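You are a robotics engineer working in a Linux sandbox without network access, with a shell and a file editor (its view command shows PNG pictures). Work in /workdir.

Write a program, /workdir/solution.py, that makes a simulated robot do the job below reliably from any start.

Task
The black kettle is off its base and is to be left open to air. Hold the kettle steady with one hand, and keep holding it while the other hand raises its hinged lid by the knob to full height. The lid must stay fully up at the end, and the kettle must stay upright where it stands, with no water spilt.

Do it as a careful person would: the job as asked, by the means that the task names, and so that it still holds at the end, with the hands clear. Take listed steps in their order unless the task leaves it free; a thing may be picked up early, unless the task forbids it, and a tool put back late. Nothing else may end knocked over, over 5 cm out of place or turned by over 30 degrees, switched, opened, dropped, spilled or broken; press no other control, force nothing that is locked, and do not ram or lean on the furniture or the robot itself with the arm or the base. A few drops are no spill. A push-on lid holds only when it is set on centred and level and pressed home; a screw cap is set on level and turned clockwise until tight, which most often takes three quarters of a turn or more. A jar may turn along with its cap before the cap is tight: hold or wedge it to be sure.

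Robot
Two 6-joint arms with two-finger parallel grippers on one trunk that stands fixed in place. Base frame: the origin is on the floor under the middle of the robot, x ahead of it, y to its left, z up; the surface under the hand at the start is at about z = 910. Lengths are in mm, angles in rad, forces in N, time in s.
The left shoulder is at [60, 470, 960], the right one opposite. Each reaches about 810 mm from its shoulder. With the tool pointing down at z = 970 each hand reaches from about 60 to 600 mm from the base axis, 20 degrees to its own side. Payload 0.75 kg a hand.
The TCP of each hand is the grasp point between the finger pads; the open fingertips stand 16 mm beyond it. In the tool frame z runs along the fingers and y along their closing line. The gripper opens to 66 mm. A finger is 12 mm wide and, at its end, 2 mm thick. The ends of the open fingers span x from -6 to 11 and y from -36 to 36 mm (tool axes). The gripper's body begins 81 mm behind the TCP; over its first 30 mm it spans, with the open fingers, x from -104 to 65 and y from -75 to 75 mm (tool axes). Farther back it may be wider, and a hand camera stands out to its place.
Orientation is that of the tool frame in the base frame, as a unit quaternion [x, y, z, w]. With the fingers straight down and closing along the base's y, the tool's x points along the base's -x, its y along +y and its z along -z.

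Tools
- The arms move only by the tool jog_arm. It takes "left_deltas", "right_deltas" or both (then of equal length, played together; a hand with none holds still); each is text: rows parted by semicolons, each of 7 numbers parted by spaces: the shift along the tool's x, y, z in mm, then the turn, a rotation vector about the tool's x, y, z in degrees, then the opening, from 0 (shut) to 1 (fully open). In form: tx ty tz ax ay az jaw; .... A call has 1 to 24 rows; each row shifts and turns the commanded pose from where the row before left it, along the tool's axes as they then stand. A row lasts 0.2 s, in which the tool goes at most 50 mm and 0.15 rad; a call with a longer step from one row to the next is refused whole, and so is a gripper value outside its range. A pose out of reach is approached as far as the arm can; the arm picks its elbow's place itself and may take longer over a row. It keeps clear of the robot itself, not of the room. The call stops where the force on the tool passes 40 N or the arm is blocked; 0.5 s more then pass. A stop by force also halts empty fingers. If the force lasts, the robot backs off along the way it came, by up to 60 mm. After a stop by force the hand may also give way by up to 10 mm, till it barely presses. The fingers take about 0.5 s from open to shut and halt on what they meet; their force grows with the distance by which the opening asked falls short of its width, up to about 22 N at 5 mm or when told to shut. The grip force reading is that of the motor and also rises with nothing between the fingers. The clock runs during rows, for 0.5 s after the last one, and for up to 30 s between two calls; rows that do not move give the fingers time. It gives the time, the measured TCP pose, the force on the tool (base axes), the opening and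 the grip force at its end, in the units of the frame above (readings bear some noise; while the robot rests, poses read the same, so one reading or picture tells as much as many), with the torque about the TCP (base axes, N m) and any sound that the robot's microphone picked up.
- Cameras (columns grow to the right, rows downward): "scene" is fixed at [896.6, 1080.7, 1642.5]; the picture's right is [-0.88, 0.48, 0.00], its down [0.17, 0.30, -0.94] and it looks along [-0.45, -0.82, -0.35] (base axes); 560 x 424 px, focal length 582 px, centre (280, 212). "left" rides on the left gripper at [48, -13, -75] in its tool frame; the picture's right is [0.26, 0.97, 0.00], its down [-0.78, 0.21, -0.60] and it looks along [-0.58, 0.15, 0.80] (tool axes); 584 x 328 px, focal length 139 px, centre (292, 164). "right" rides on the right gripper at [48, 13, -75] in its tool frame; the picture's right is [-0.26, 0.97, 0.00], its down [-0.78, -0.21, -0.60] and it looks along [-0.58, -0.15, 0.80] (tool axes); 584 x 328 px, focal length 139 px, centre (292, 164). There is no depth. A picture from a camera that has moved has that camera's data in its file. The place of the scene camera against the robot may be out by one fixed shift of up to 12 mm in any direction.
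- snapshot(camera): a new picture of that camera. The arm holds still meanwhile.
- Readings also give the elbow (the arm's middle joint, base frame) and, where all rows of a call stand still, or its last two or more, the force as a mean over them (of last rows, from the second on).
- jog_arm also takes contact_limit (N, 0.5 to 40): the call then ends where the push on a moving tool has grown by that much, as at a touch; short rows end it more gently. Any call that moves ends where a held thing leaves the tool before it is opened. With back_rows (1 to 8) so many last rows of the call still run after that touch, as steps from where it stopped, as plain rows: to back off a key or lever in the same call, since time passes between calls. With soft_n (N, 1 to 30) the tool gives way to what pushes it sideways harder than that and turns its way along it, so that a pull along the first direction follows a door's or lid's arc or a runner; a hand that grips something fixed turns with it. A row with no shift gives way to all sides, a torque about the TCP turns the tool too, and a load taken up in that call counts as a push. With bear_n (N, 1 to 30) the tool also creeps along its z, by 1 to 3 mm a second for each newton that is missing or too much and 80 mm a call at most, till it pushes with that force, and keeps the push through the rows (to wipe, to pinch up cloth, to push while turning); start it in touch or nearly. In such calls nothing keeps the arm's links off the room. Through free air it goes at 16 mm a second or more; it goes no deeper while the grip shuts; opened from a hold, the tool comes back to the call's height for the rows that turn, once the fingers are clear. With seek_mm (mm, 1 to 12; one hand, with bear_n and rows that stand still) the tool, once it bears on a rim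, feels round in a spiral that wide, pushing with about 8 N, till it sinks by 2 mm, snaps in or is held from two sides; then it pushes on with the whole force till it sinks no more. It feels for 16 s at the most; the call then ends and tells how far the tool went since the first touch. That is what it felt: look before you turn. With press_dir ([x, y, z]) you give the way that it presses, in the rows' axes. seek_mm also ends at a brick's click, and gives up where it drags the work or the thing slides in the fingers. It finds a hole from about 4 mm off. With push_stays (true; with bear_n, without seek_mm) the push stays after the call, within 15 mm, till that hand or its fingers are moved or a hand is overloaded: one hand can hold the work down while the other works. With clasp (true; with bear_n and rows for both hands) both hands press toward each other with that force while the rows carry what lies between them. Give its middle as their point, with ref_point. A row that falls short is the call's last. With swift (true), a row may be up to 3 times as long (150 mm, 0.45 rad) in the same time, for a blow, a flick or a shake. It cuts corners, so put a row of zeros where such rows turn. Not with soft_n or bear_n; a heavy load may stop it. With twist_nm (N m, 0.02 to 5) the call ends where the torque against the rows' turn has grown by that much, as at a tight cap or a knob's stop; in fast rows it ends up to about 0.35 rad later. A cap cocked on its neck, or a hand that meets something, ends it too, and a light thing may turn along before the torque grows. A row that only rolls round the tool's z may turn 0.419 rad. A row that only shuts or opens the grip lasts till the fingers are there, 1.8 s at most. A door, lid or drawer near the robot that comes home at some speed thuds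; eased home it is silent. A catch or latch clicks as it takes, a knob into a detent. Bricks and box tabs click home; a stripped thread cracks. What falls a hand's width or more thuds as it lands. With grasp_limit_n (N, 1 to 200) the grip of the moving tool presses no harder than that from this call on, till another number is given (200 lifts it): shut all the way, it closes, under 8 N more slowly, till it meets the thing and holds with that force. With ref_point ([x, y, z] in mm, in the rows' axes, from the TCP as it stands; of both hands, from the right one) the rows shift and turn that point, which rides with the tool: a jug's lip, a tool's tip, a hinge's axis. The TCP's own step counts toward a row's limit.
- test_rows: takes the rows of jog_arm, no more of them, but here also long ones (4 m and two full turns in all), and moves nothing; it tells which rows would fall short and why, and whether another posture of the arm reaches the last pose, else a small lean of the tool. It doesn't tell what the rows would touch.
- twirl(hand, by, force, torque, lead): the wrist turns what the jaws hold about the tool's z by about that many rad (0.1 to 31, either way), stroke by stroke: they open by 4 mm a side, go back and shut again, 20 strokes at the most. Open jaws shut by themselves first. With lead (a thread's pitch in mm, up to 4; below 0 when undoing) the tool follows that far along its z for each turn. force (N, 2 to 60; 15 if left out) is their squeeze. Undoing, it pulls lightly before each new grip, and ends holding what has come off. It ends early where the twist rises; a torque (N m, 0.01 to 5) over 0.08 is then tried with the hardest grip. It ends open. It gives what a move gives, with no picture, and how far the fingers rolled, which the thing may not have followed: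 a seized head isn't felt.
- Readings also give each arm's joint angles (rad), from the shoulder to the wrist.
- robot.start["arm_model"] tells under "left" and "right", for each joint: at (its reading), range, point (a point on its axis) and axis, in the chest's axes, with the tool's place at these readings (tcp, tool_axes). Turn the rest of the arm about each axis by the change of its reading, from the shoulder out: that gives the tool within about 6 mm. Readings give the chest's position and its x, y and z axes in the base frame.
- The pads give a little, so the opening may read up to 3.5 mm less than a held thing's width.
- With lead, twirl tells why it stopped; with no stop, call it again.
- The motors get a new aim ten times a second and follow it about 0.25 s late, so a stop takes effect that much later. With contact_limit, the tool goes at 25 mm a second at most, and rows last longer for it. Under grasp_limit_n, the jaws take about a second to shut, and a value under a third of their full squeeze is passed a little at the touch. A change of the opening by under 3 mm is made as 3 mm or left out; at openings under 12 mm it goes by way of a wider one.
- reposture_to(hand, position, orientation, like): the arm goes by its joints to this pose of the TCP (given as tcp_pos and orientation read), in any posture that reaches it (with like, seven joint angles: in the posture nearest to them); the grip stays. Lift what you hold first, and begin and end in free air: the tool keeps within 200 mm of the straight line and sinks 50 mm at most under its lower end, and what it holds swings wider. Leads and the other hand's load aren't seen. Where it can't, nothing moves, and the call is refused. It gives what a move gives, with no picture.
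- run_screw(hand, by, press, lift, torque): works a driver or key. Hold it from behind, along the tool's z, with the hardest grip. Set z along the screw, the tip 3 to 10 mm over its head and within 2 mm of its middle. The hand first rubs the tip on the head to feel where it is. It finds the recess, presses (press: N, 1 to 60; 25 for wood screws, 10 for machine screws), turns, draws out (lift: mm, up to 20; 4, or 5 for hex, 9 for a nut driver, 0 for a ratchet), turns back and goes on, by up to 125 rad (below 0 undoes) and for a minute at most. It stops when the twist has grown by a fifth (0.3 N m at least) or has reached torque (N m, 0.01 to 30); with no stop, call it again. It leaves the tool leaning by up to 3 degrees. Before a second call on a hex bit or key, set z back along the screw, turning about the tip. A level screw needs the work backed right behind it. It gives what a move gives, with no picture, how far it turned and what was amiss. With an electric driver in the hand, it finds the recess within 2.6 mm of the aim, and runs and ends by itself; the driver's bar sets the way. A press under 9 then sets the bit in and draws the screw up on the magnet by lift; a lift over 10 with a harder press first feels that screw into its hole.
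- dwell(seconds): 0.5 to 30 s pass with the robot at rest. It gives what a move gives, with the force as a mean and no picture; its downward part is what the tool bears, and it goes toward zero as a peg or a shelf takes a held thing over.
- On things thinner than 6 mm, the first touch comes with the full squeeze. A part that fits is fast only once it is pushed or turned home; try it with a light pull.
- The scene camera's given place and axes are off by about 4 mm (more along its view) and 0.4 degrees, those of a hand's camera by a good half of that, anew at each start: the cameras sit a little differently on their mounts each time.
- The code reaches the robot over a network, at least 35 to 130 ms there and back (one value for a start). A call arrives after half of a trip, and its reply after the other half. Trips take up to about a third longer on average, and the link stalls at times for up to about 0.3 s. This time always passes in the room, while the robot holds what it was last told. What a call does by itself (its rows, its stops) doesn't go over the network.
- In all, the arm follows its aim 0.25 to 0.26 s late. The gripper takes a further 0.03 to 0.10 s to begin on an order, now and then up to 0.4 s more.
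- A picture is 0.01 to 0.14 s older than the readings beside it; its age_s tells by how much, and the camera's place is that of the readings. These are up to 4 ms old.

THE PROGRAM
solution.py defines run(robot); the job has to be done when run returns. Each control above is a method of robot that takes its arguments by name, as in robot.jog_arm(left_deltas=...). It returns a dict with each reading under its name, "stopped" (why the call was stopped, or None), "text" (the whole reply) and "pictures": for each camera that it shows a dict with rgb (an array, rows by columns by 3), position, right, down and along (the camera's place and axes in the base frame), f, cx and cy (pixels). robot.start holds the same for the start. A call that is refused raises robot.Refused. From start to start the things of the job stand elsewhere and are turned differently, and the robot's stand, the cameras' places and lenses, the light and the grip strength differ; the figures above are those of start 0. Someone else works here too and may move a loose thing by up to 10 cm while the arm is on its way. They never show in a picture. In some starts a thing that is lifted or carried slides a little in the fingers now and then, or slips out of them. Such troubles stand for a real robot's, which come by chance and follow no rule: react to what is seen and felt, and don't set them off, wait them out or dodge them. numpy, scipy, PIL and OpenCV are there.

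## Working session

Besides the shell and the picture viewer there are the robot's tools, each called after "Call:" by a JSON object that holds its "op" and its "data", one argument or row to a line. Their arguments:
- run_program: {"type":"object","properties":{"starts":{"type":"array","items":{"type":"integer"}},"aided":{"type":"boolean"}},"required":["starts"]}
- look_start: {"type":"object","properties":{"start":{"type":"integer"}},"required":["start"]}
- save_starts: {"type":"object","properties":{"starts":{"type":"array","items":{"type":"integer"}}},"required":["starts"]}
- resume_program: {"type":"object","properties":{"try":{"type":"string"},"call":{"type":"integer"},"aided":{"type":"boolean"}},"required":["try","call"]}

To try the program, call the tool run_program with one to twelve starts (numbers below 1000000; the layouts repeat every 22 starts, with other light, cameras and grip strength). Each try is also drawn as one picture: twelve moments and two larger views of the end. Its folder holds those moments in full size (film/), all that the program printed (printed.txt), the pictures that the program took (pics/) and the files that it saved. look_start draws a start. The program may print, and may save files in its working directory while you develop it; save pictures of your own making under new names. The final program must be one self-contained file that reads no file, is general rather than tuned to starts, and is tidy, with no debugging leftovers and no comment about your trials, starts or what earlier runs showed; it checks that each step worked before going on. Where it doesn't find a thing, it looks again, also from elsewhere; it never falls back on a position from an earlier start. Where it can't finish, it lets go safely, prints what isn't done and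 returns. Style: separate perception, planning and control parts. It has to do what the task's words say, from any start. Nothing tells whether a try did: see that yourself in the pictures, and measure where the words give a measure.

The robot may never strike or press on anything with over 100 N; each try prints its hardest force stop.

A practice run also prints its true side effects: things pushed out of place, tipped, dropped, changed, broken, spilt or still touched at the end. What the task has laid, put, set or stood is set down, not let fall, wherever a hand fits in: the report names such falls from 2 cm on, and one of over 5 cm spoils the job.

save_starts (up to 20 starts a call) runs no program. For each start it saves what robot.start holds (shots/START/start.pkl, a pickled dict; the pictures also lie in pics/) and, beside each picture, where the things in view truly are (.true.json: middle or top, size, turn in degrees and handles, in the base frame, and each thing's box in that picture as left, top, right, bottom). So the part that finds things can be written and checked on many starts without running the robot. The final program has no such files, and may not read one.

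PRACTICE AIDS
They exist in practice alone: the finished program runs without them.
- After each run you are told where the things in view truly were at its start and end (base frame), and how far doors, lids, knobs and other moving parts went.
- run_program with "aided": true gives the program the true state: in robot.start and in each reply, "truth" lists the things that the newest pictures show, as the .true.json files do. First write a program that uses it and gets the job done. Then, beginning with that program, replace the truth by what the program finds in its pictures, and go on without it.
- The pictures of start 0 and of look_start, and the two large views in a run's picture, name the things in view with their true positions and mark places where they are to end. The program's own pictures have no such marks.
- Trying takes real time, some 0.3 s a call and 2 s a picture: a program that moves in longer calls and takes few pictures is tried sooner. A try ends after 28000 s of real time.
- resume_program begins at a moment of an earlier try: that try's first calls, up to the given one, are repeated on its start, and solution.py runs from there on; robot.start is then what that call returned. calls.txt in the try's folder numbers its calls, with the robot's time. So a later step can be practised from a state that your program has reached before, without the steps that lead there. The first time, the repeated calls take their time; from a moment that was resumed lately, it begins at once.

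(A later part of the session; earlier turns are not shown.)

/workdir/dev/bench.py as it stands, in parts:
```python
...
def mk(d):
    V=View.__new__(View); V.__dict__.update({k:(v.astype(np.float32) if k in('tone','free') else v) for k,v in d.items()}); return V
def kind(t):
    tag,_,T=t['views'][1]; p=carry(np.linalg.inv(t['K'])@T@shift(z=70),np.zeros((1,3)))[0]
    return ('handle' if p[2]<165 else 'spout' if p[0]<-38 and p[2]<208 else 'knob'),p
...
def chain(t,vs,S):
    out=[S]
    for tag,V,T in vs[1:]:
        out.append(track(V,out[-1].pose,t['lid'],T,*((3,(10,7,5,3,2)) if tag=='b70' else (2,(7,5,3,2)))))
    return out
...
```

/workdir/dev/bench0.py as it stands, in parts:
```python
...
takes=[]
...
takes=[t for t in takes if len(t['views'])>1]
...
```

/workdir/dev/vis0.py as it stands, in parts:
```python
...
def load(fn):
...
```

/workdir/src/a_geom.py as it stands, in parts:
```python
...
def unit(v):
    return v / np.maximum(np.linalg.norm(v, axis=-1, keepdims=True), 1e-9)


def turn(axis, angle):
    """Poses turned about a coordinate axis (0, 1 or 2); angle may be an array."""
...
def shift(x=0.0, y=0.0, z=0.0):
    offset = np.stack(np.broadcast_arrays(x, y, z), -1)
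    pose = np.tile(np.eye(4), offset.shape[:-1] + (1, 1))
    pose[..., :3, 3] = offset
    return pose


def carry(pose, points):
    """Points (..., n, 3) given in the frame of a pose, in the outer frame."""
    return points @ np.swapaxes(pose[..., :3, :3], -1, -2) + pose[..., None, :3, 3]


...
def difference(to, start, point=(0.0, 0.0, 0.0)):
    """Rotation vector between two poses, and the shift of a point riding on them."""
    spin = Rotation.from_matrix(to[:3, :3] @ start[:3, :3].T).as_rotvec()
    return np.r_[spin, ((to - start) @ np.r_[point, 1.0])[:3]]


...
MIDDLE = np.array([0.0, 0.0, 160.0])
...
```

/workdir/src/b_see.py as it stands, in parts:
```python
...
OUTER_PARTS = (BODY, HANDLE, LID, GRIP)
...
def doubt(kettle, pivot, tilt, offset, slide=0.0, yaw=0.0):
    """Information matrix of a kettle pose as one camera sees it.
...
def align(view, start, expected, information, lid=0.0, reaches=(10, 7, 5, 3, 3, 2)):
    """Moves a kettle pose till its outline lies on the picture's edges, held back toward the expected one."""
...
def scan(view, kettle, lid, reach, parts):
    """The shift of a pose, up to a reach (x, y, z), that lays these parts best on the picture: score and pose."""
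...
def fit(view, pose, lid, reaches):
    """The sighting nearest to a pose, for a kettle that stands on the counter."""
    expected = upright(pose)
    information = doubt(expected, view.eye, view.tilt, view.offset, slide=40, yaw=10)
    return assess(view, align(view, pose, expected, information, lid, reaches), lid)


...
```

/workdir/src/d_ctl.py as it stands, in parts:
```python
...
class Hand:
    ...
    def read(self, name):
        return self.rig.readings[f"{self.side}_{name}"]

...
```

```bash
cd /workdir; cat src/c_plan.py src/d_ctl.py
```

```text
# ----------------------------------------------------------------------------
# Planning
# ----------------------------------------------------------------------------

class Arm:
    """Kinematics of one arm, in the postures with the elbow up and the wrist bent forward."""
    JOINTS = [0, 1, 3, 4, 5, 6]

    def __init__(self, start, side):
        model = start["arm_model"][side]
        points = np.array(model["point"])
        self.side = side
        self.shoulder = points[1] + start["chest position"]
        upper = points[3] - points[1]
        self.upper = np.linalg.norm(upper)
        self.fore = np.linalg.norm(points[5] - points[3])
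        self.hand = np.linalg.norm(model["tcp"] - points[5])
        self.kink = np.arctan2(upper[0], upper[2]) - model["at"][1]
        mirror = np.sign(model["axis"][0][2])
        self.signs = np.array([mirror, 1, 1, mirror, 1, mirror])
        self.low, self.high = np.array(model["range"])[self.JOINTS].T

    def links(self, q):
        """Elbow point, wrist point and tool pose at joint angles (..., 6)."""
        q = np.moveaxis(np.asarray(q), -1, 0)
        waist = turn(2, q[0])
        elbow = self.shoulder + self.upper * (waist @ turn(1, q[1] + self.kink))[..., :3, 2]
        forearm = waist @ turn(1, q[1] + q[2] - np.pi / 2)
        wrist = elbow + self.fore * forearm[..., :3, 0]
        tool = forearm @ turn(0, q[3]) @ turn(1, q[4]) @ turn(0, q[5]) @ turn(1, np.pi / 2)
        tool[..., :3, 3] = wrist + self.hand * tool[..., :3, 2]
        return elbow, wrist, tool

    def solve(self, tool):
        """Joint angles for tool poses, and the reach that is left over."""
        x, y, z = np.moveaxis(tool[..., :3, 3] - self.hand * tool[..., :3, 2] - self.shoulder, -1, 0)
        span = np.sqrt(x * x + y * y + z * z)
        cosine = (span ** 2 - self.upper ** 2 - self.fore ** 2) / (2 * self.upper * self.fore)
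        bend = np.arccos(np.clip(cosine, -1, 1))
        lean = np.arctan2(np.hypot(x, y), z) - np.arctan2(self.fore * np.sin(bend),
                                                          self.upper + self.fore * np.cos(bend))
        waist = np.arctan2(y, x)
        rest = turn(1, np.pi / 2 - lean - bend) @ turn(2, -waist) @ tool @ turn(1, -np.pi / 2)
        q = [waist, lean - self.kink, bend + self.kink, np.arctan2(rest[..., 1, 0], -rest[..., 2, 0]),
             np.arccos(np.clip(rest[..., 0, 0], -1, 1)), np.arctan2(rest[..., 0, 1], rest[..., 0, 2])]
        return np.stack(q, -1), self.upper + self.fore - span

    def strain(self, tool):
        """Joint angles along tool paths (..., n, 4, 4) and how awkward each path is (inf: impossible)."""
        q, spare = self.solve(tool)
        spare = spare.min(-1)
        room = np.minimum(q - self.low, self.high - q).min((-1, -2))
        bent = q[..., 4].min(-1)
        jump = abs(np.diff(q, axis=-2)).max((-1, -2), initial=0)
        cost = (7 * shortfall(spare, 50) + 2 * shortfall(room, 0.45) + 3 * shortfall(bent, 0.7))
        return q, np.where((spare > 6) & (room > 0.08) & (bent > 0.2) & (jump < 0.9), cost, np.inf)

    def spheres(self, q, opening):
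        """Centres (..., n, 3) and radii (n) of spheres round the fingers, the hand and the links."""
        elbow, wrist, tool = self.links(q)
        corners = finger_corners(opening).reshape(-1, 3)
        along = np.linspace(0, 1, 7)[1:, None]
        centres = [carry(tool, np.vstack([corners, PALM[:, :3]])),
                   wrist[..., None, :] + along * (elbow - wrist)[..., None, :],
                   elbow[..., None, :] + along[:3] * (self.shoulder - elbow)[..., None, :]]
        return np.concatenate(centres, -2), np.r_[np.zeros(len(corners)), PALM[:, 3], np.full(9, 33.0)]


def shortfall(value, wanted):
    return np.maximum(1 - value / wanted, 0) ** 2


def local_spheres(arm, q, opening, kettle):
    """An arm's spheres in the kettle's frame."""
    centres, radii = arm.spheres(q, opening)
    return carry(np.linalg.inv(kettle), centres), radii


def headroom(spheres, kettle):
    """Least gap of an arm to the robot's mast, to the counter and to what may stand round the kettle."""
    centres, radii = spheres
    x, y, _ = np.moveaxis(carry(kettle, centres), -1, 0)
    clutter = np.interp(np.hypot(centres[..., 0], centres[..., 1]), [300, 370], [55, 175])
    above = centres[..., 2] - clutter * np.clip((x - 300) / 100, 0, 1)
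    return (np.minimum(above, np.hypot(x - MAST_X, y) - MAST_R) - radii).min(-1)


def gap_between(first, second):
    """Least gap between two arms' spheres; all but the fingers count a little larger."""
    (a, ra), (b, rb) = first, second
    ra, rb = ra + 5 * (ra > 0), rb + 5 * (rb > 0)
    squared = (a * a).sum(-1)[..., :, None] + (b * b).sum(-1)[..., None, :] - 2 * a @ np.swapaxes(b, -1, -2)
    return (np.sqrt(np.maximum(squared, 0)) - ra[:, None] - rb).min((-1, -2))


def handle_poses():
    """The fingers close across the handle's upright bar, best from aside, where it shows clear of the body."""
    for z, bearing, pitch, roll in product((118, 135), range(-110, 111, 10), (10, 22, 35, 48), (0, 180)):
        pose = shift(bar_x(z), 0, z) @ pointing(*np.radians([bearing + 180, pitch, roll])) @ shift(z=-2)
        yield pose, 0.8 * ((abs(bearing) - 55) / 55) ** 2 + 0.3 * ((pitch - 28) / 20) ** 2 + roll / 120


def spout_poses():
    """One finger lies under the spout, the other on the wall behind it, in the gap before the lid."""
    for pitch, slant, roll in product((40, 48, 56, 64), range(-40, 41, 10), (90, -90)):
        pose = (shift(*SPOUT_WALL) @ pointing(0, np.radians(pitch)) @ shift(x=11.5)
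                @ turn(2, np.radians(roll)) @ turn(1, np.radians(slant)) @ shift(z=-7))
        yield pose, 2.2 + (slant / 25) ** 2 + ((pitch - 50) / 20) ** 2


def knob_poses():
    """The fingers lie low over the lid and close on the knob's sides."""
    for bearing, pitch, roll in product(range(0, 360, 5), (9, 14, 20, 26, 33, 40), (0, 180)):
        pose = (shift(*KNOB) @ shift(z=-4.5) @ pointing(*np.radians([bearing + 180, pitch, roll]))
                @ shift(z=-2 - 0.3 * max(pitch - 24, 0)))
        yield pose, 0.5 * ((pitch - 22) / 15) ** 2


@dataclass(frozen=True)
class Part:
    """A part to take: its grip poses, the opening to come with, the least gap of the
    fingers on the way, and the range of openings that show that it is held."""
    name: str
    poses: Callable
    opening: float
    finger_gap: float
    widths: tuple


HANDLE_PART = Part("handle", handle_poses, 50.0, 6.0, (14.0, 30.0))
SPOUT_PART = Part("spout", spout_poses, 32.0, -np.inf, (12.0, 28.0))
KNOB_PART = Part("knob", knob_poses, 42.0, -6.0, (17.0, 28.0))
HOVER, STANDOFF, NEAR = 150.0, 70.0, 35.0
# The way off the knob: away from the lid's face and back along the fingers.
OFF_KNOB = ((16.0, 6.0), (20.0, 30.0), (20.0, STANDOFF))
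FINGER_POINTS = 2 * 4 * len(FINGER)


@dataclass
class Grip:
    """A way for one hand to take a part, in the frame of the kettle with its lid shut."""
    part: Part
    side: str
    pose: np.ndarray
    cost: float
    swept: tuple

    def at(self, back, lid):
        """The tool's pose this far back from the grip, with the lid at this angle."""
        return lid_pose(lid if self.part is KNOB_PART else 0.0) @ self.pose @ shift(z=-back)


def grips(arm, kettle, part):
    """The ways for an arm to come to a part of the kettle and to work it, best first."""
    poses, costs = map(np.array, zip(*part.poses()))
    stages = [(0, 0, back) for back in (STANDOFF, 45, 25, 12, 0)]
    if part is KNOB_PART:
        stages += [(lid, 0, 0) for lid in np.linspace(0, LID_OPEN, 9)[1:]]
        stages += [(LID_OPEN, *step) for step in OFF_KNOB]
    lids, rises, backs = np.array(stages, float).T
    q, strain = arm.strain(kettle @ lid_pose(lids) @ shift(z=rises) @ poses[:, None] @ shift(z=-backs))
    possible = np.isfinite(strain)
    poses, q, costs = poses[possible], q[possible], (costs + strain)[possible]
    centres, radii = local_spheres(arm, q, part.opening, kettle)
    gaps = kettle_distance(centres, lids) - radii
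    fingers = gaps[..., :FINGER_POINTS].min((1, 2)) - part.finger_gap
    rest, around = gaps[..., FINGER_POINTS:].min((1, 2)), headroom((centres, radii), kettle).min(1)
    costs += shortfall(fingers, 4) + 2 * shortfall(rest, 30) + shortfall(around, 25)
    costs[(fingers < 0) | (rest < 9) | (around < 0)] = np.inf
    if part is not KNOB_PART:
        centres, radii = local_spheres(arm, q[:, -1:], np.mean(part.widths), kettle)
    return [Grip(part, arm.side, poses[i], costs[i], (centres[i], radii))
            for i in np.argsort(costs) if np.isfinite(costs[i])]


def crowding(hold, lift):
    """What it costs that the lifting hand comes near the holding one (inf: too near)."""
    gap = gap_between(hold.swept, lift.swept).min()
    return shortfall(gap, 50) + 4 * shortfall(gap, 16) if gap > 8 else np.inf


def plan_job(arms, kettle):
    """The best pair of a hold (on the handle, else on the spout) and a grip on the knob."""
    best, least = None, np.inf
    for holder, lifter in (SIDES, SIDES[::-1]):
        holds = grips(arms[holder], kettle, HANDLE_PART)[:40] + grips(arms[holder], kettle, SPOUT_PART)[:20]
        lifts = grips(arms[lifter], kettle, KNOB_PART)
        for hold, lift in sorted(product(holds, lifts), key=lambda pair: pair[0].cost + pair[1].cost):
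            if hold.cost + lift.cost >= least:
                break
            cost = hold.cost + lift.cost + crowding(hold, lift)
            if cost < least:
                best, least = (hold, lift), cost
    if best is None:
        raise Failed("no pair of grips reaches the kettle where it stands")
    return best


def revise(arm, grip, kettle, partner):
    """The best grip near a planned one, for the kettle as this hand's camera sees it."""
    def cost(other):
        pair = (partner, other) if grip.part is KNOB_PART else (other, partner)
        return other.cost + crowding(*pair) + np.linalg.norm(difference(other.pose, grip.pose)[:3])

    best = min(grips(arm, kettle, grip.part), key=cost, default=None)
    if best is None or not np.isfinite(cost(best)):
        raise Failed(f"the {grip.side} hand cannot reach the {grip.part.name}")
    return best


def hover_pose(arm, grip, kettle, lid):
    """A pose on the way to a grip, as far back as there is room for, to look at the kettle from."""
    poses = kettle @ np.array([grip.at(back, lid) for back in np.linspace(HOVER, STANDOFF, 5)])
    q, strain = arm.strain(poses[:, None])
    free = np.isfinite(strain) & (headroom(local_spheres(arm, q[:, 0], JAW_MAX, kettle), kettle) > 15)
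    return poses[np.argmax(free) if free.any() else -1]


def lookout_pose(arm, target, distance):
    """A pose above everything on the counter, with the hand's camera turned toward a place."""
    toward = target[:2] - arm.shoulder[:2]
    radius = np.clip(np.linalg.norm(toward) - distance, 220, 430)
    place = arm.shoulder[:2] + radius * unit(toward)
    return shift(*place, COUNTER_Z + 290) @ pointing(np.arctan2(toward[1], toward[0]), np.radians(78))


def plan_route(arm, start, goal, opening, kettle, lid, other):
    """Tool poses from one pose to another that keep clear of the kettle and of the other arm's spheres."""
    def detours(pose):
        poses = [shift(z=up) @ pose @ shift(z=-back) for up, back in product((0, 70, 150), (0, 60, 130))]
        q, strain = arm.strain(np.array(poses)[:, None])
        strain[0] = 0
        return q[np.isfinite(strain), 0]

    def clearances(q):
        centres, radii = spheres = local_spheres(arm, q, opening, kettle)
        return np.stack([(kettle_distance(centres, lid) - radii).min(-1),
                         gap_between(arm.spheres(q, opening), other), headroom(spheres, kettle) + 15])

    first, last = detours(start), detours(goal)
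    even = np.linspace(0, 1, 17)[1:, None]
    blends = [even ** np.repeat(powers, 3) for powers in ((1, 1), (1, 3), (3, 1))]
    paths = np.array([np.vstack([np.linspace(first[0], a, 4)[1:], a + blend * (b - a),
                                 np.linspace(b, last[0], 4)[1:]]) for a, b, blend in product(first, last, blends)])
    gaps = clearances(paths)
    length = abs(np.diff(paths, axis=1) * [1, 1, 1, 0.3, 0.3, 0.1]).sum((1, 2))
    best = np.argmin(8 * shortfall(gaps.min(-1), 70).sum(0) + 3 * shortfall(gaps[0], 130).mean(1) + 0.3 * length)
    if np.any(gaps[:, best] < np.minimum(clearances(first[:1]) - 1, 5)):
        raise Failed(f"the {arm.side} hand has no free way")
    moving = abs(np.diff(paths[best], axis=0, prepend=first[:1])).max(1) > 0
    return arm.links(paths[best][moving])[2]


# ----------------------------------------------------------------------------
# Control
# ----------------------------------------------------------------------------

ATTEMPTS, PULLS = 5, 3
# Places on the counter to turn the hands' cameras to, and from how far.
LOOKOUTS = ((450.0, -20.0, 300.0), (500.0, 130.0, 240.0), (500.0, -170.0, 240.0), (400.0, 0.0, 400.0))
CATCH_STEPS = np.radians([6, 12, 18, 24, 30, 36, 42])
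LID_STEPS = np.radians([12, 20, 32, 45, 56, 66, 75, 81])


class Rig:
    """The robot with its latest readings."""

    def __init__(self, robot):
        self.robot = robot
        self.readings = robot.start
        self.hands = {side: Hand(self, side) for side in SIDES}
        self.arms = {side: hand.arm for side, hand in self.hands.items()}

    def look(self, camera):
        """A new picture, with the arms masked in it."""
        picture = self.robot.snapshot(camera=camera)["pictures"][camera]
        if camera in self.hands:
            view = View(picture)
            view.eye += self.hands[camera].pose[:3, :3] @ self.hands[camera].mount
        else:
            view = View(picture, tilt=0.5, offset=8.0)
        for side, hand in self.hands.items():
            view.cover_fingers(hand.pose, hand.width, 2)
            if side != camera:
                view.cover_spheres(*hand.spheres)
        return view

    def other(self, hand):
        return self.hands[SIDES[hand.side == SIDES[0]]]


class Hand:
    """One arm, moved by absolute poses.

    Its joints are soft and stick: each trails its command by a sag, plus some play
    in the direction that it last moved. The commands are given ahead by that much.
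    """
    SAG_LIMITS = np.array([[-10, -32, -14, -25, -25, -25], [10, 4, 18, 25, 25, 25]]) * 1e-3

    def __init__(self, rig, side):
        self.rig, self.side = rig, side
        self.arm = Arm(rig.readings, side)
        self.command = self.pose
        self.jaw = JAW_MAX
        self.sag = np.zeros(6)
        self.sense = np.zeros(6)
        self.mount = mount_offset(View(rig.readings["pictures"][side]), self.pose, side)

    def read(self, name):
        return self.rig.readings[f"{self.side}_{name}"]

    @property
    def pose(self):
        pose = shift(*self.read("tcp_pos"))
        pose[:3, :3] = Rotation.from_quat(self.read("orientation")).as_matrix()
        return pose

    @property
    def joints(self):
        return self.arm.solve(self.pose)[0]

    @property
    def width(self):
        return self.read("gripper_width")

    @property
    def spheres(self):
        return self.arm.spheres(self.joints, self.width)

    def play(self, pose):
        """Half the width of each joint's dead band; the shoulder's grows with its load."""
        return np.array([2, np.linalg.norm(pose[:2, 3] - self.arm.shoulder[:2]) / 30, 8, 3, 3, 3]) * 1e-3

    def send(self, commands, **options):
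        """Commands these poses, one a row; False if the robot stopped on the way."""
        rows, last = [], self.command
        for pose in subdivided(last, commands, 45.0, 0.14):
            step = difference(np.linalg.inv(last) @ pose, np.eye(4))
            rows.append(" ".join(f"{n:.4f}" for n in (*step[3:], *np.degrees(step[:3]), self.jaw / JAW_MAX)))
            last = pose
        for first in range(0, len(rows), 24):
            deltas = {f"{self.side}_deltas": ";".join(rows[first:first + 24])}
            self.rig.readings = self.rig.robot.jog_arm(**deltas, **options)
            if self.rig.readings["stopped"]:
                self.command = self.pose
                return False
        self.command = last
        return True

    def follow(self, poses, pace, pull=None):
        """Leads the tool through these poses at pace mm a row; False if the robot stopped on the way.

        In free air the sag is measured anew. In touch, pull is the shift of the command against the load.
        """
        commands, last = [], self.joints
        for pose in subdivided(self.pose, poses, pace, pace / 250):
            joints = self.arm.solve(pose)[0]
            self.sense = np.clip(self.sense + (joints - last) / 0.002, -1, 1)
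            commands.append(self.arm.links(joints + self.sag + self.sense * self.play(pose))[2])
            last = joints
        if pull is not None:
            return self.send(shift(*pull) @ np.array(commands))
        arrived = self.send(commands)
        if arrived:
            lag = self.arm.solve(self.command)[0] - self.joints
            self.sag = np.clip(lag - self.sense * self.play(self.pose), *self.SAG_LIMITS)
        return arrived

    def settle(self, target, tolerance, pace=8.0, tries=3):
        """Goes straight to a pose and corrects what is left; returns the distance that remains."""
        for _ in range(tries):
            if np.linalg.norm(difference(target, self.pose)[3:]) < tolerance or not self.follow([target], pace):
                break
        return np.linalg.norm(difference(target, self.pose)[3:])

    def relax(self, pull=(0.0, 0.0, 0.0)):
        """Takes the load off: the command goes to the middle of the joints' play, shifted by pull."""
        self.sense = np.zeros(6)
        self.send([shift(*pull) @ self.arm.links(self.joints + self.sag)[2]])

    def set_jaw(self, opening):
        self.jaw = opening
        self.send([self.command])

    def travel(self, goal, kettle, lid):
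        """Goes to a pose by a free way; straight, while the kettle's place is not known."""
        route = [goal] if kettle is None else plan_route(self.arm, self.pose, goal, self.jaw, kettle, lid,
                                                         self.rig.other(self).spheres)
        if len(route) and not self.follow(route, 30.0):
            raise Failed(f"the {self.side} arm was stopped on its way")
```

```bash
cd /workdir; cat src/e_job.py; cat dev/mk2.sh; cat dev/hook2.py
```

```text
class Grasp:
    """One hand's work at one part of the kettle.

    The arm's readings are off by some degrees, so the hand goes by the kettle's pose as its own camera sees it.
    """

    def __init__(self, hand, grip, kettle, lid):
        self.hand, self.grip, self.kettle, self.lid = hand, grip, kettle, lid
        self.part = grip.part
        self.engaged = False

    @property
    def holds(self):
        return self.hand.jaw == 0 and self.part.widths[0] < self.hand.width < self.part.widths[1]

    def target(self, back):
        return self.kettle @ self.grip.at(back, self.lid)

    def believe(self, sighting, least_share):
        """Takes over the kettle's pose from a sighting, unless that shows that the kettle has been moved."""
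        distance, angle = apart(sighting.pose, self.kettle)
        if sighting.share < least_share or distance > 60 or angle > 20:
            raise Failed(f"the {self.hand.side} hand does not see the kettle where it stood")
        self.kettle, self.lid = sighting.pose, sighting.lid

    def step_in(self, back, least_share, offset=2.0, reaches=(7, 5, 3, 2)):
        """Goes to this far back from the grip and looks again."""
        hand = self.hand
        hand.settle(self.target(back), 3.0 if back else 2.0, tries=1 if back else 2)
        self.believe(track(hand.rig.look(hand.side), self.kettle, self.lid, hand.pose, offset, reaches), least_share)

    def take(self, partner):
        """Comes to the part by sight, clear of the partner's grip, and shuts the fingers on it."""
        hand = self.hand
        hand.travel(hover_pose(hand.arm, self.grip, self.kettle, self.lid), self.kettle, self.lid)
        self.believe(find_again(hand.rig.look(hand.side), self.kettle, self.lid), 0.5)
        self.grip = revise(hand.arm, self.grip, self.kettle, partner)
        hand.travel(self.target(STANDOFF), self.kettle, self.lid)
        self.step_in(STANDOFF, 0.45, offset=3.0, reaches=(10, 7, 5, 3, 2))
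        self.engaged = True
        hand.set_jaw(self.part.opening)
        self.step_in(NEAR, 0.36)
        if self.part is SPOUT_PART:
            hand.settle(self.target(NEAR - 6), 2.5, tries=2)
        free_sag = hand.sag
        self.step_in(0.0, 0.0)
        hand.settle(self.target(0.0), 2.0, tries=1)
        hand.set_jaw(0.0)
        hand.sag = free_sag
        hand.relax()
        if not self.holds:
            raise Failed(f"the {hand.side} hand missed the {self.part.name}")

    def leave(self):
        """Takes the load off, opens the fingers and draws back without brushing the kettle."""
        if not self.engaged:
            return
        hand, opening = self.hand, self.part.opening
        if self.part is KNOB_PART:
            outward, way = (self.kettle @ lid_pose(self.lid))[:3, 2], OFF_KNOB
        else:
            outward, way = np.zeros(3), ((0.0, STANDOFF),)
        if self.part is SPOUT_PART and self.lid > LID_STAYS:
            opening = 56.0
        hand.relax(3 * outward)
        start = hand.pose
        hand.set_jaw(opening)
        for rise, back in way:
            hand.follow([shift(*rise * outward) @ start @ shift(z=-back)], 8.0)
        hand.set_jaw(JAW_MAX)
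        self.engaged = False


class Raise:
    """The swing of the lid by the hand that has its knob, while the other hand keeps its hold.

    The hand may twist on the knob while the catch holds; from then on the lid turns as the hand does.
    """

    def __init__(self, lifter, holder):
        self.lifter, self.holder = lifter, holder
        self.on_lid = np.linalg.inv(lifter.kettle @ lid_pose(lifter.lid)) @ lifter.hand.pose
        self.twist = 0.0

    def lead(self, angle):
        """Leads the knob to its place at a lid angle; False if the robot stopped on the way."""
        target = self.lifter.kettle @ lid_pose(angle) @ shift(*KNOB) @ turn(1, self.twist) @ shift(*-KNOB)
        return self.lifter.hand.follow([target @ self.on_lid], 5.0, pull=np.zeros(3))

    def step(self, angle):
        """One checked step; returns the lid's angle as told by the hand's travel and by its turn."""
        lifter = self.lifter
        moved = self.lead(angle)
        if not lifter.holds:
            raise Failed("the knob slipped out of the fingers")
        if not (moved and self.holder.holds):
            self.lower()
            raise Failed("the kettle is no longer held" if moved else "the lid does not give")
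        return swing_of(np.linalg.inv(lifter.kettle) @ lifter.hand.pose @ np.linalg.inv(self.on_lid))

    def unlatch(self):
        """Pulls a little harder at each step, till the lid comes."""
        start = self.lifter.lid
        for pull in CATCH_STEPS:
            self.twist = (CATCH_STEPS[0] - pull) / 2
            carried, turned = self.step(start + pull)
            if carried > start + CATCH_STEPS[0] / 2:
                self.lifter.lid, self.twist = carried, turned - carried
                return
        raise Failed("the lid's catch does not give")

    def up_to(self, goal):
        """Swings the lid toward a goal a little past its stop."""
        lifter = self.lifter
        if lifter.lid < LID_STAYS:
            self.unlatch()
        for angle in (*LID_STEPS[LID_STEPS > lifter.lid], goal):
            lifter.lid = self.step(angle)[1] - self.twist
        if lifter.lid < LID_STAYS:
            self.lower()
            raise Failed("the lid did not reach its stop")

    def lower(self):
        """Eases a lid down that would otherwise fall."""
        lifter = self.lifter
        if LID_AJAR < lifter.lid < LID_STAYS:
            for angle in (*LID_STEPS[LID_STEPS < lifter.lid][::-1], LID_AJAR):
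                self.lead(angle)
            lifter.lid = LID_AJAR


class Job:
    """The steps of the job, and what is known of the kettle between them."""

    def __init__(self, robot):
        self.rig = Rig(robot)
        self.kettle, self.lid = None, 0.0
        self.pulls = 0
        self.grasps = []

    @property
    def lid_is_up(self):
        return self.lid >= LID_UP

    def views_of(self, place, sides, distance=300.0):
        """Pictures of a place from these hands, lifted clear, and from the fixed camera."""
        for hand in map(self.rig.hands.get, sides):
            hand.travel(lookout_pose(hand.arm, place, distance), self.kettle, self.lid)
        return [self.rig.look(camera) for camera in (*sides, "scene")]

    def survey(self):
        """Finds the kettle; where the pictures leave it open, the hands look again from elsewhere."""
        lids = (LID_AJAR, LID_OPEN) if self.pulls else (0.0,)
        for x, y, distance in LOOKOUTS:
            sightings = vote([search(view, lids) for view in self.views_of(np.array([x, y]), SIDES, distance)])
            if sightings:
                self.kettle, self.lid = mean_pose(sightings), lid_angle(sightings)
                return
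        raise Failed("the kettle was not found")

    def inspect(self, sides):
        self.lid = read_lid(self.views_of(self.kettle[:3, 3], sides), self.kettle)

    def begin(self, grip):
        self.grasps.append(Grasp(self.rig.hands[grip.side], grip, self.kettle, self.lid))
        return self.grasps[-1]

    def pull_lid(self, lift, holder):
        """Takes the knob, raises the lid, lets go and looks whether it stays up."""
        lifter = self.begin(lift)
        try:
            lifter.take(holder.grip)
            self.pulls += 1
            self.lid = LID_OPEN
            Raise(lifter, holder).up_to(LID_OPEN + np.radians(min(4 * self.pulls, 12)))
        except Failed as trouble:
            print(f"Trouble: {trouble}.")
        lifter.leave()
        self.inspect([lift.side])
        holder.lid = self.lid

    def open_kettle(self):
        """Holds the kettle while the other hand raises the lid, then lets go and looks at the result."""
        hold, lift = plan_job(self.rig.arms, self.kettle)
        holder = self.begin(hold)
        holder.take(lift)
        self.kettle = upright(holder.kettle)
        for _ in range(PULLS):
            self.pull_lid(lift, holder)
            if self.lid_is_up or not holder.holds:
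                break
        self.let_go()
        self.inspect(SIDES)
        if not self.lid_is_up:
            raise Failed("the lid is not fully up")

    def let_go(self):
        while self.grasps:
            self.grasps.pop().leave()


def run(robot):
    job = Job(robot)
    for _ in range(ATTEMPTS):
        try:
            job.survey()
            if not job.lid_is_up:
                job.open_kettle()
            print("Done: the kettle stands upright with its lid fully up, and the hands are clear.")
            return
        except (Failed, robot.Refused) as trouble:
            print(f"Trouble: {trouble}.")
            job.let_go()
    print("Not done: the kettle's lid was not seen to stay fully up. Both hands have let go.")
#!/bin/bash
cd /workdir; cat src/a_geom.py src/b_see.py src/c_plan.py src/d_ctl.py src/e_job.py "$@" > solution.py


real_run=run
import pickle,sys,os
sys.path.insert(0,'/workdir/dev')
from kin import kettle_truth
np.set_printoptions(precision=1,suppress=True,linewidth=200)
START=int(os.getcwd().split('start')[-1]) if 'start' in os.getcwd() else 0
class Rec:
    def __init__(s,robot): s._r=robot; s.start=robot.start; s.Refused=robot.Refused; s.log=[('start',{},robot.start)]
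    def __getattr__(s,n):
        def f(**k):
            r=getattr(s._r,n)(**k); s.log.append((n,k,r))
            if n=='snapshot':
                fr=sys._getframe(2)
                while fr.f_code.co_name in('<listcomp>','views_of'): fr=fr.f_back
                r['tag']={'take':'hover','step_in':'b%.0f'%fr.f_locals.get('back',0)}.get(fr.f_code.co_name,fr.f_code.co_name)
            if r.get('stopped'): print('   STOPPED',n,r['stopped'])
            return r
        return f
    def save(s): pickle.dump(s.log,open('log.pkl','wb'))
def truth_of(r):
    t=r.get('truth',[]); return t if isinstance(t,list) else t['things']
def true_pose(r):
    c,yaw=kettle_truth(truth_of(r)); return shift(*c)@turn(2,yaw)
def true_lid(rig):
    l=[x['now'] for x in truth_of(rig.robot.log[-1][2]) if x['name']=='kettle lid']; return l[0] if l else None
def desc(g):
    z=g.pose[:3,2]
    return f"{g.side[0]} {g.part.name} b={np.degrees(np.arctan2(-z[1],-z[0])):.0f} p={np.degrees(np.arcsin(-z[2])):.0f} {'up' if g.pose[2,0]>0 else 'dn'}"
def wrap(cls,name,before=None,after=None):
    f=getattr(cls,name)
    def g(self,*a,**k):
        if before: before(self,*a,**k)
        r=f(self,*a,**k)
        if after: after(self,*a,**k)
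        return r
    setattr(cls,name,g)
wrap(Grasp,'believe',before=lambda s,x,l:print(f'{x.share:.2f}/%.0f/%.0f'%apart(x.pose,s.kettle),end=' '))
wrap(Grasp,'take',after=lambda s,p:print(desc(s.grip),f'w={s.hand.width:.1f}',(np.linalg.inv(s.target(0))@s.hand.pose)[:3,3]))
def tilt(rig):
    l=[x['tilt'] for x in truth_of(rig.robot.log[-1][2]) if x['name']=='kettle']; return l[0] if l else None
wrap(Raise,'unlatch',after=lambda s:print(f'pop {np.degrees(s.lifter.lid):.1f}/{true_lid(s.lifter.hand.rig)} tw {np.degrees(s.twist):.1f}',end=' '))
def _st(s,a):
    if np.degrees(a)>74: print(f'{np.degrees(a):.0f}:{true_lid(s.lifter.hand.rig)}/t{tilt(s.lifter.hand.rig)}',end=' ')
wrap(Raise,'step',after=_st)
wrap(Raise,'up_to',after=lambda s,g:print(f'raised {np.degrees(s.lifter.lid):.0f} w={s.lifter.hand.width:.1f},{s.holder.hand.width:.1f}',end=' '))
wrap(Job,'inspect',after=lambda s,x:print(f'lid {np.degrees(s.lid):.0f}/{true_lid(s.rig)}',end=' '))
def _sv(s):
    try: d=difference(s.kettle,true_pose(s.rig.robot.log[-1][2])); print(f'survey {d[3]:.0f},{d[4]:.0f},{np.degrees(d[2]):.0f}',end=' | ')
    except Exception: print('survey',s.kettle[:2,3],end=' | ')
wrap(Job,'survey',after=_sv)
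def run(robot):
    robot=Rec(robot)
    try: real_run(robot)
    finally: robot.save()
```

```bash
cd /workdir; cat dev/lib.py dev/b5.py dev/b6.py dev/t26.py; ls dev runs | head -200
```

```text
import sys,pickle,json,time,glob
sys.path.insert(0,'/workdir/dev')
exec(''.join(open(f'/workdir/src/{n}.py').read() for n in('a_geom','b_see','c_plan','d_ctl','e_job')))
from kin import kettle_truth
from PIL import Image, ImageDraw
np.set_printoptions(precision=1,suppress=True,linewidth=220)
def rpose(r,s):
    P=shift(*r[s+'_tcp_pos']); P[:3,:3]=Rotation.from_quat(r[s+'_orientation']).as_matrix(); return P
def getlog(n): return pickle.load(open(glob.glob(f'/workdir/runs/{int(n):03d}_*/log.pkl')[0],'rb'))
def truthK(s):
    c,yaw=kettle_truth(json.load(open(f'/workdir/shots/{s%22}/pics/000_scene.true.json'))['things']); return shift(*c)@turn(2,yaw)
def sheet(ims,fn='/workdir/dev/m.png',cols=4):
    w,h=ims[0].size; W=Image.new('RGB',(w*cols,h*((len(ims)+cols-1)//cols)))
    for k,i in enumerate(ims): W.paste(i,((k%cols)*w,(k//cols)*h))
    W.save(fn)
def bright(rgb,g=0.6): return Image.fromarray((255*(rgb/255.)**g).astype(np.uint8))
def getlog(n,start=None):
    return pickle.load(open(glob.glob(f'/workdir/runs/{int(n):03d}_start{"*" if start is None else start}/log.pkl')[0],'rb'))
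def shots(log):
    last=log[0][2]
    for i,(n,k,r) in enumerate(log):
        if n=='snapshot': yield i,k['camera'],r.get('tag'),r,last
        elif 'left_tcp_pos' in r: last=r
def mkview(r,cam,last,arms,off):
    V=View(r['pictures'][cam],0.5,8) if cam=='scene' else View(r['pictures'][cam])
    if cam!='scene': V.eye=V.eye+rpose(last,cam)[:3,:3]@off[cam]
    for s in SIDES:
        T=rpose(last,s); V.cover_fingers(T,last[s+'_gripper_width'],2)
        if s!=cam: V.cover_spheres(*arms[s].spheres(arms[s].solve(T)[0],last[s+'_gripper_width']))
    return V
def views(run,s,tags=None):
    log=getlog(run,s); st=log[0][2]; arms={x:Arm(st,x) for x in SIDES}
    off={x:mount_offset(View(st['pictures'][x]),rpose(st,x),x) for x in SIDES}
    for i,cam,tag,r,last in shots(log):
        if tag and (tags is None or tag in tags): yield cam,tag,mkview(r,cam,last,arms,off),r,last
def overlay(r,cam,V,pose,lid,text='',size=300):
    e=trace(V,pose,lid,2); c=np.median(e.pixels,0) if len(e.pixels) else V.centre
    h=int(max(45,min(170,0.75*np.ptp(np.clip(e.pixels,0,584),axis=0).max()))); x0,y0=int(c[0]-h),int(c[1]-h); k=size/(2*h)
    im=bright(r['pictures'][cam]['rgb'],0.6).crop((x0,y0,x0+2*h,y0+2*h)).resize((size,size),Image.BICUBIC); d=ImageDraw.Draw(im)
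    o,w=nearest_peaks(e.strength)
    for p,u,oo,ww in zip(e.pixels,e.usable,o,w):
        x,y=(p+0.5-[x0,y0])*k; d.ellipse((x-1,y-1,x+1,y+1),fill=(0,0,255) if not u else (0,255,0) if ww>0.4 and abs(oo)<1.2 else (255,0,0))
    d.text((2,2),text,fill=(255,0,255)); return im
def perr(P,K):
    d=difference(upright(P),K); return f'{d[3]:4.0f},{d[4]:4.0f},{np.degrees(d[2]):4.0f}'
RUNS=[(14,s) for s in (7,22,23,24,25,26,27,28)]+[(15,s) for s in range(30,36)]+[(12,19)]
exec(open('/workdir/dev/bench.py').read())
name=sys.argv[1]
def variant(lo,width,base,floor,which):
    def trace_(view, kettle, lid, reach):
        points, parts, pixels, normals = lay_over(view, kettle, lid)
        offsets = np.arange(-reach - 3, reach + 3.1, 0.5)
        tone, free = view.across(pixels, normals, offsets)
        step = tone[:, 8:-4] - tone[:, 4:-8]
        inner, outer = tone[:, :-12], tone[:, 12:]
        wide=outer-inner
        if base>3:
            tw,_=view.across(pixels, normals, np.arange(-reach - base, reach + base+.1, 0.5)); wide=tw[:,4*base:]-tw[:,:-4*base]
        sharp=np.clip((abs(step)/np.maximum(abs(wide),1e-3)-lo)/width,floor,1)
        strength = np.maximum(step, -0.3 * step)
        rows=np.isin(parts,which)
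        strength[rows]*=(sharp*np.where(sharp<1,np.minimum(1,0.12/np.maximum(strength,1e-3))+(1-np.minimum(1,0.12/np.maximum(strength,1e-3)))*sharp,1))[rows]
        strength[parts == GRIP] = 1.5 * abs(step[parts == GRIP])
        ridge = tone[:, 6:-6] - 0.5 * np.maximum(inner, outer) - 0.25 * (inner + outer)
        strength[parts == RIM] = np.maximum(ridge[parts == RIM], 0)
        strength *= free[:, 3:-9] & free[:, 9:-3]
        usable = free[:, abs(offsets) <= 2].all(1)
        return Edges(points, parts, pixels, normals, strength, usable)
    return trace_
if name!='D': trace=variant(*{'S1':(0.38,0.10,3,0.05,[BODY]),'S2':(0.28,0.14,5,0.05,[BODY]),'S3':(0.40,0.08,3,0.05,[BODY,HANDLE])}[name])
res=[]; rng=np.random.default_rng(0)
for t in takes:
    vs=[(tag,mk(d),T) for tag,d,T in t['views'][:3]]; row=[]
    for i in range(3):
        G=shift(*rng.normal(0,8,2))@t['K']@turn(2,np.radians(rng.normal(0,4)))
        C=chain(t,vs,find_again(vs[0][1],G,t['lid'])); row.append(dict(pose=[c.pose for c in C],share=[c.share for c in C]))
    res.append(row)
pickle.dump(res,open(f'/tmp/res_{name}.pkl','wb'))
exec(open('/workdir/dev/bench.py').read())
names=sys.argv[1:]; R={n:pickle.load(open(f'/tmp/res_{n}.pkl','rb')) for n in names}
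for i,t in enumerate(takes):
    k,p=kind(t); P={n:[difference(c['pose'][-1],t['K'],p)[3:] for c in R[n][i]] for n in names}
    allp=np.vstack(list(P.values())); spread=np.linalg.norm(allp-np.median(allp,0),axis=1).max()
    al={n:[any(s<l for s,l in zip(c['share'],(0.5,0.45,0.36))) for c in R[n][i]] for n in names}
    if spread>4 or any(map(any,al.values())): print(t['run'],t['s'],t['cam'],k,' | '.join(n+': '+' '.join(f"{np.linalg.norm(e):.0f}{'!'*a}" for e,a in zip(P[n],al[n])) for n in names))
for n in names:
    sh=np.array([c['share'] for row in R[n] for c in row if len(c['share'])==3]); print(n,np.round(np.percentile(sh,[2,10,50],axis=0).T*100).tolist())
exec(open('/workdir/dev/lib.py').read())
import os,re
runs=[(int(m[1]),int(m[2])) for d in sorted(os.listdir('runs')) if (m:=re.match(r'(\d+)_start(\d+)$',d)) and int(m[1])>=int(sys.argv[1]) and os.path.exists(f'runs/{d}/log.pkl')]
for run,s in runs:
    K=truthK(s); vs=list(views(run,s,('survey',)))[:3]; SS=[search(v[2],(0.,)) for v in vs]; g=vote(SS)
    out=f'{run} {s} '+(f'{perr(mean_pose(g),K)} {total(g):.0f} n{len(g)}' if g else 'NONE')
    grp=[]
    for cam,tag,V,r,last in views(run,s,('inspect',)):
        grp.append(V)
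        if cam=='scene':
            T=r.get('truth') or []; T=T if isinstance(T,list) else T['things']; tl=[x['now'] for x in T if x['name']=='kettle lid']
            best=max(([find_again(v,K,l) for v in grp] for l in (LID_AJAR,LID_OPEN)),key=total); ss=[x for x in best if x.score>LEAST_SCORE and x.share>0.5]
            angles=np.arange(64,95,2); sc=np.array([total(fit(x.view,x.pose,np.radians(a),(3,2,2)) for x in ss) for a in angles])
            out+=f' | {tl} -> {np.average(angles,weights=np.exp((sc-sc.max())/3)) if ss[0].lid>1 else 0:.0f}'; grp=[]
    print(out,flush=True)
dev:
__pycache__
b1.py
b2.py
b3.py
b4.py
b5.py
b6.py
b7.py
b8.py
bench.py
bench0.py
calib.py
exp1.py
exp2.py
exp3.py
exp4.py
exp5.py
exp6.py
exp7.py
exp8.py
finger_lines.pkl
hook.py
hook2.py
kin.py
lib.py
list.py
m.png
mk.sh
mk2.sh
mont.py
mount.py
pics.py
shape.pkl
sheet0.png
sheet1.png
src_v1
t1.py
t10.py
t11.py
t12.py
t13.py
t14.py
t15.py
t16.py
t17.py
t18.py
t19.py
t2.py
t20.py
t21.py
t22.py
t23.py
t24.py
t25.py
t26.py
t3.py
t4.py
t5.py
t6.py
t7.py
t8.py
t9.py
takes.pkl
tk.py
tl.py
tp.py
tr2.py
trj.py
trk.py
vis0.py
zoom.png
zoom.py

runs:
002_start1
004_start10
005_start9
006_start9
007_start13
008_start19
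009_start1
009_start2
009_start3
009_start4
010_start1
010_start2
010_start3
011_start16
012_start19
012_start7
013_start13
013_start19
013_start4
013_start7
014_start22
014_start23
014_start24
014_start25
014_start26
014_start27
014_start28
014_start7
015_start30
015_start31
015_start32
015_start33
015_start34
015_start35
016_start36
016_start37
016_start39
016_start40
017_start42
017_start43
017_start47
017_start48
017_start49
017_start50
017_start51
017_start56
018_start36
018_start43
018_start44
018_start45
018_start46
018_start47
018_start52
018_start53
```

```bash
cd /workdir; cat dev/bench.py dev/bench0.py; cp -r src dev/src_v2
```

```text
exec(open('/workdir/dev/lib.py').read())
takes=pickle.load(open('dev/takes.pkl','rb'))
def mk(d):
    V=View.__new__(View); V.__dict__.update({k:(v.astype(np.float32) if k in('tone','free') else v) for k,v in d.items()}); return V
def kind(t):
    tag,_,T=t['views'][1]; p=carry(np.linalg.inv(t['K'])@T@shift(z=70),np.zeros((1,3)))[0]
    return ('handle' if p[2]<165 else 'spout' if p[0]<-38 and p[2]<208 else 'knob'),p
WIDE=(16,16,14,10,7,5,3,3,2)
def ref(V,K,lid,T): return assess(V,align(V,K,K,doubt(K,T[:3,3],3.5,4),lid,WIDE),lid)
def chain(t,vs,S):
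    out=[S]
    for tag,V,T in vs[1:]:
        out.append(track(V,out[-1].pose,t['lid'],T,*((3,(10,7,5,3,2)) if tag=='b70' else (2,(7,5,3,2)))))
    return out
def evaluate(strategy,n=4,seed=0,show=True,part=None):
    rng=np.random.default_rng(seed); bad=tot=alarm=0; errs=[]
    for t in takes[part[0]::part[1]] if part else takes:
        vs=[(tag,mk(d),T) for tag,d,T in t['views']]; k,p=kind(t); K=t['K']
        R=chain(t,vs,ref(vs[0][1],K,t['lid'],vs[0][2])); row=[]; flag=False
        for i in range(n):
            G=shift(*rng.normal(0,8,2))@K@turn(2,np.radians(rng.normal(0,4)))
            C=strategy(t,vs,G); j=min(2,len(C)-1)
            e=np.linalg.norm(difference(C[j].pose,R[j].pose,p)[3:]); al=any(c.share<l for c,l in zip(C,(0.5,0.45,0.36)))
            errs.append(e); tot+=1; alarm+=al; bad+=(e>4 and not al); flag|=al or e>4
            row.append(f"{e:.0f}{'!'*al}")
        if flag and show: print(t['run'],t['s'],t['cam'],k,[f'{c.share:.2f}' for c in R],*row)
    print('total',tot,'alarms',alarm,'silent bad',bad,'median',np.median(errs))
exec(open('/workdir/dev/lib.py').read())
import os,re
takes=[]
runs=RUNS+[(int(m[1]),int(m[2])) for d in sorted(os.listdir('runs')) if (m:=re.match(r'(\d+)_start(\d+)$',d)) and int(m[1])>=16 and os.path.exists(f'runs/{d}/log.pkl')]
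for run,s in runs:
    for cam,tag,V,r,last in views(run,s,('hover','b70','b25','b35','b0')):
        T=rpose(last,cam)
        if tag=='hover':
            th=r.get('truth'); th=th if isinstance(th,list) or th is None else th['things']
            try: c,yaw=kettle_truth(th); K=shift(*c)@turn(2,yaw); lid=[x['now'] for x in th if x['name']=='kettle lid'][0]
            except Exception: K=truthK(s); lid=0
            takes.append(dict(run=run,s=s,cam=cam,K=K,lid=LID_OPEN if lid>60 else LID_AJAR if lid>2 else 0.,views=[]))
        takes[-1]['views'].append((tag,{k:(v.astype(np.float16) if k in('tone','free') else v) for k,v in V.__dict__.items()},T))
takes=[t for t in takes if len(t['views'])>1]
pickle.dump(takes,open('dev/takes.pkl','wb')); print(len(takes))
```

```bash
cd /workdir; python dev/bench0.py; cat > dev/b9.py <<'E'
exec(open('/workdir/dev/bench.py').read())
part=int(sys.argv[1]); rng=np.random.default_rng(part); out=[]
for t in takes[part::2]:
    vs=[(tag,mk(d),T) for tag,d,T in t['views'][:3]]; k,p=kind(t); view=vs[0][1]; lid=t['lid']
    for i in range(3):
        G=shift(*rng.normal(0,8,2))@t['K']@turn(2,np.radians(rng.normal(0,4)))
        information = doubt(G, view.eye, view.tilt, view.offset, slide=12, yaw=5)
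        starts = [scan(view, G @ turn(2, np.radians(yaw)), lid, (reach,) * 3, OUTER_PARTS)[1] for yaw, reach in ((-12, 50), (-6, 20), (0, 50), (6, 20), (12, 50))]
        starts.append(align(view, G, G, information, lid, (16, 16, 14)))
        C=[fit(view, pose, lid, (10, 7, 5, 3, 3, 2)) for pose in starts]
        b=max(C,key=lambda s:s.score); ray = unit(carry(b.pose, MIDDLE[None])[0] - view.eye)
        C+=[fit(view,pose,lid,(7,5,3,2)) for pose in [b.pose, shift(*12 * ray) @ b.pose, shift(*-12 * ray) @ b.pose,*b.pose @ turn(2, np.radians([-8, 8]))]]
        rows=[]
        for c in C:
            ch=difference(c.pose,G,MIDDLE); cc=chain(t,vs,c)
            rows.append((c.score,c.share,ch@information@ch,cc[-1].score,cc[-1].share,min(x.share-l for x,l in zip(cc,(0.5,0.45,0.36))),*difference(cc[-1].pose,t['K'],p)[3:]))
        out.append((t['run'],t['s'],t['cam'],k,np.array(rows)))
pickle.dump(out,open(f'/tmp/cand{part}.pkl','wb'))
E
time (OMP_NUM_THREADS=1 python dev/b9.py 0 & OMP_NUM_THREADS=1 python dev/b9.py 1; wait)
```

```text
76
real	1m40.467s
user	3m7.586s
sys	0m0.775s
```

```bash
cd /workdir; cat > dev/b10.py <<'E'
import pickle,numpy as np,itertools
D=pickle.load(open('/tmp/cand0.pkl','rb'))+pickle.load(open('/tmp/cand1.pkl','rb'))
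D=[d for d in D if (d[0],d[1]) not in((14,25),(14,28),(15,34)) or d[3]!='handle']
ref={}
for r,s,c,k,R in D:
    b=R[np.argmax(R[:,3]+50*R[:,4])]
    key=(r,s,c,k)
    if key not in ref or b[3]+50*b[4]>ref[key][3]+50*ref[key][4]: ref[key]=b
for a,b,cap,w in [(1,0,12,1),(0,100,12,1),(1,50,12,1),(0.5,50,12,1),(0.5,50,20,1),(1,50,20,1),(0.7,50,20,1),(0.5,70,20,1),(1,50,30,1),(0.5,50,30,1),(1,100,30,1),(1,100,30,1.5),(1,0,30,1)]:
    bad=[];al=0
    for r,s,c,k,R in D:
        i=np.argmax(a*R[:,0]+b*R[:,1]-w*np.minimum(R[:,2],cap)); e=np.linalg.norm(R[i,6:]-ref[r,s,c,k][6:])
        if R[i,5]<0: al+=1; bad.append(f'{r}/{s}{k[0]}!')
        elif e>4: bad.append(f'{r}/{s}{k[0]}:{e:.0f}')
    print(a,b,cap,w,len(D),'alarms',al,'bad',len(bad)-al,*bad)
E
python dev/b10.py
```

```text
1 0 12 1 219 alarms 4 bad 23 14/24s:7 14/24s:7 14/24s:7 14/27h:4 16/40k:5 16/40k:5 16/40k:5 17/43s:7 17/43s:6 17/43s:5 17/43k:11 17/43k:11 17/43k:11 17/47h! 18/47h:5 18/47h! 18/53s:10 18/53s:10 18/53s:10 12/19k:5 12/19k:5 12/19k:5 17/43k:10 17/43k:10 17/43k:9 17/47h! 17/47h!
0 100 12 1 219 alarms 3 bad 26 14/24s:7 14/24s:7 14/24s:7 14/27h:4 15/35h:5 16/40h:20 16/40h:20 16/40k:5 16/40k:5 16/40k:5 17/43s:7 17/43s:6 17/43s:5 17/43k:11 17/43k:11 17/43k:11 17/47h! 18/47h:5 18/53s:10 18/53s:10 18/53s:10 12/19k:5 12/19k:5 12/19k:5 17/43k:10 17/43k:10 17/43k:9 17/47h! 17/47h!
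1 50 12 1 219 alarms 3 bad 23 14/24s:7 14/24s:7 14/24s:7 14/27h:4 16/40k:5 16/40k:5 16/40k:5 17/43s:7 17/43s:6 17/43s:5 17/43k:11 17/43k:11 17/43k:11 17/47h! 18/47h:5 18/53s:10 18/53s:10 18/53s:10 12/19k:5 12/19k:5 12/19k:5 17/43k:10 17/43k:10 17/43k:9 17/47h! 17/47h!
0.5 50 12 1 219 alarms 3 bad 24 14/24s:7 14/24s:7 14/24s:7 14/27h:4 16/40h:20 16/40k:5 16/40k:5 16/40k:5 17/43s:7 17/43s:6 17/43s:5 17/43k:11 17/43k:11 17/43k:11 17/47h! 18/47h:5 18/53s:10 18/53s:10 18/53s:10 12/19k:5 12/19k:5 12/19k:5 17/43k:10 17/43k:10 17/43k:9 17/47h! 17/47h!
0.5 50 20 1 219 alarms 3 bad 24 14/24s:7 14/24s:7 14/24s:7 14/27h:4 16/40h:20 16/40k:5 16/40k:5 16/40k:5 17/43s:7 17/43s:6 17/43s:5 17/43k:11 17/43k:11 17/43k:11 17/47h! 18/47h:5 18/53s:10 18/53s:10 18/53s:10 12/19k:5 12/19k:5 12/19k:5 17/43k:10 17/43k:10 17/43k:9 17/47h! 17/47h!
1 50 20 1 219 alarms 3 bad 23 14/24s:7 14/24s:7 14/24s:7 14/27h:4 16/40k:5 16/40k:5 16/40k:5 17/43s:7 17/43s:6 17/43s:5 17/43k:11 17/43k:11 17/43k:11 17/47h! 18/47h:5 18/53s:10 18/53s:10 18/53s:10 12/19k:5 12/19k:5 12/19k:5 17/43k:10 17/43k:10 17/43k:9 17/47h! 17/47h!
0.7 50 20 1 219 alarms 3 bad 23 14/24s:7 14/24s:7 14/24s:7 14/27h:4 16/40k:5 16/40k:5 16/40k:5 17/43s:7 17/43s:6 17/43s:5 17/43k:11 17/43k:11 17/43k:11 17/47h! 18/47h:5 18/53s:10 18/53s:10 18/53s:10 12/19k:5 12/19k:5 12/19k:5 17/43k:10 17/43k:10 17/43k:9 17/47h! 17/47h!
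0.5 70 20 1 219 alarms 3 bad 24 14/24s:7 14/24s:7 14/24s:7 14/27h:4 16/40h:20 16/40k:5 16/40k:5 16/40k:5 17/43s:7 17/43s:6 17/43s:5 17/43k:11 17/43k:11 17/43k:11 17/47h! 18/47h:5 18/53s:10 18/53s:10 18/53s:10 12/19k:5 12/19k:5 12/19k:5 17/43k:10 17/43k:10 17/43k:9 17/47h! 17/47h!
1 50 30 1 219 alarms 3 bad 23 14/24s:7 14/24s:7 14/24s:7 14/27h:4 16/40k:5 16/40k:5 16/40k:5 17/43s:7 17/43s:6 17/43s:5 17/43k:11 17/43k:11 17/43k:11 17/47h! 18/47h:5 18/53s:10 18/53s:10 18/53s:10 12/19k:5 12/19k:5 12/19k:5 17/43k:10 17/43k:10 17/43k:9 17/47h! 17/47h!
0.5 50 30 1 219 alarms 3 bad 24 14/24s:7 14/24s:7 14/24s:7 14/27h:4 16/40h:20 16/40k:5 16/40k:5 16/40k:5 17/43s:7 17/43s:6 17/43s:5 17/43k:11 17/43k:11 17/43k:11 17/47h! 18/47h:5 18/53s:10 18/53s:10 18/53s:10 12/19k:5 12/19k:5 12/19k:5 17/43k:10 17/43k:10 17/43k:9 17/47h! 17/47h!
1 100 30 1 219 alarms 3 bad 24 14/24s:7 14/24s:7 14/24s:7 14/27h:4 16/40h:20 16/40k:5 16/40k:5 16/40k:5 17/43s:7 17/43s:6 17/43s:5 17/43k:11 17/43k:11 17/43k:11 17/47h! 18/47h:5 18/53s:10 18/53s:10 18/53s:10 12/19k:5 12/19k:5 12/19k:5 17/43k:10 17/43k:10 17/43k:9 17/47h! 17/47h!
1 100 30 1.5 219 alarms 3 bad 24 14/24s:7 14/24s:7 14/24s:7 14/27h:4 16/40h:20 16/40k:5 16/40k:5 16/40k:5 17/43s:7 17/43s:6 17/43s:5 17/43k:11 17/43k:11 17/43k:11 17/47h! 18/47h:5 18/53s:10 18/53s:10 18/53s:10 12/19k:5 12/19k:5 12/19k:5 17/43k:10 17/43k:10 17/43k:9 17/47h! 17/47h!
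1 0 30 1 219 alarms 4 bad 23 14/24s:7 14/24s:7 14/24s:7 14/27h:4 16/40k:5 16/40k:5 16/40k:5 17/43s:7 17/43s:6 17/43s:5 17/43k:11 17/43k:11 17/43k:11 17/47h! 18/47h:5 18/47h! 18/53s:10 18/53s:10 18/53s:10 12/19k:5 12/19k:5 12/19k:5 17/43k:10 17/43k:10 17/43k:9 17/47h! 17/47h!
```

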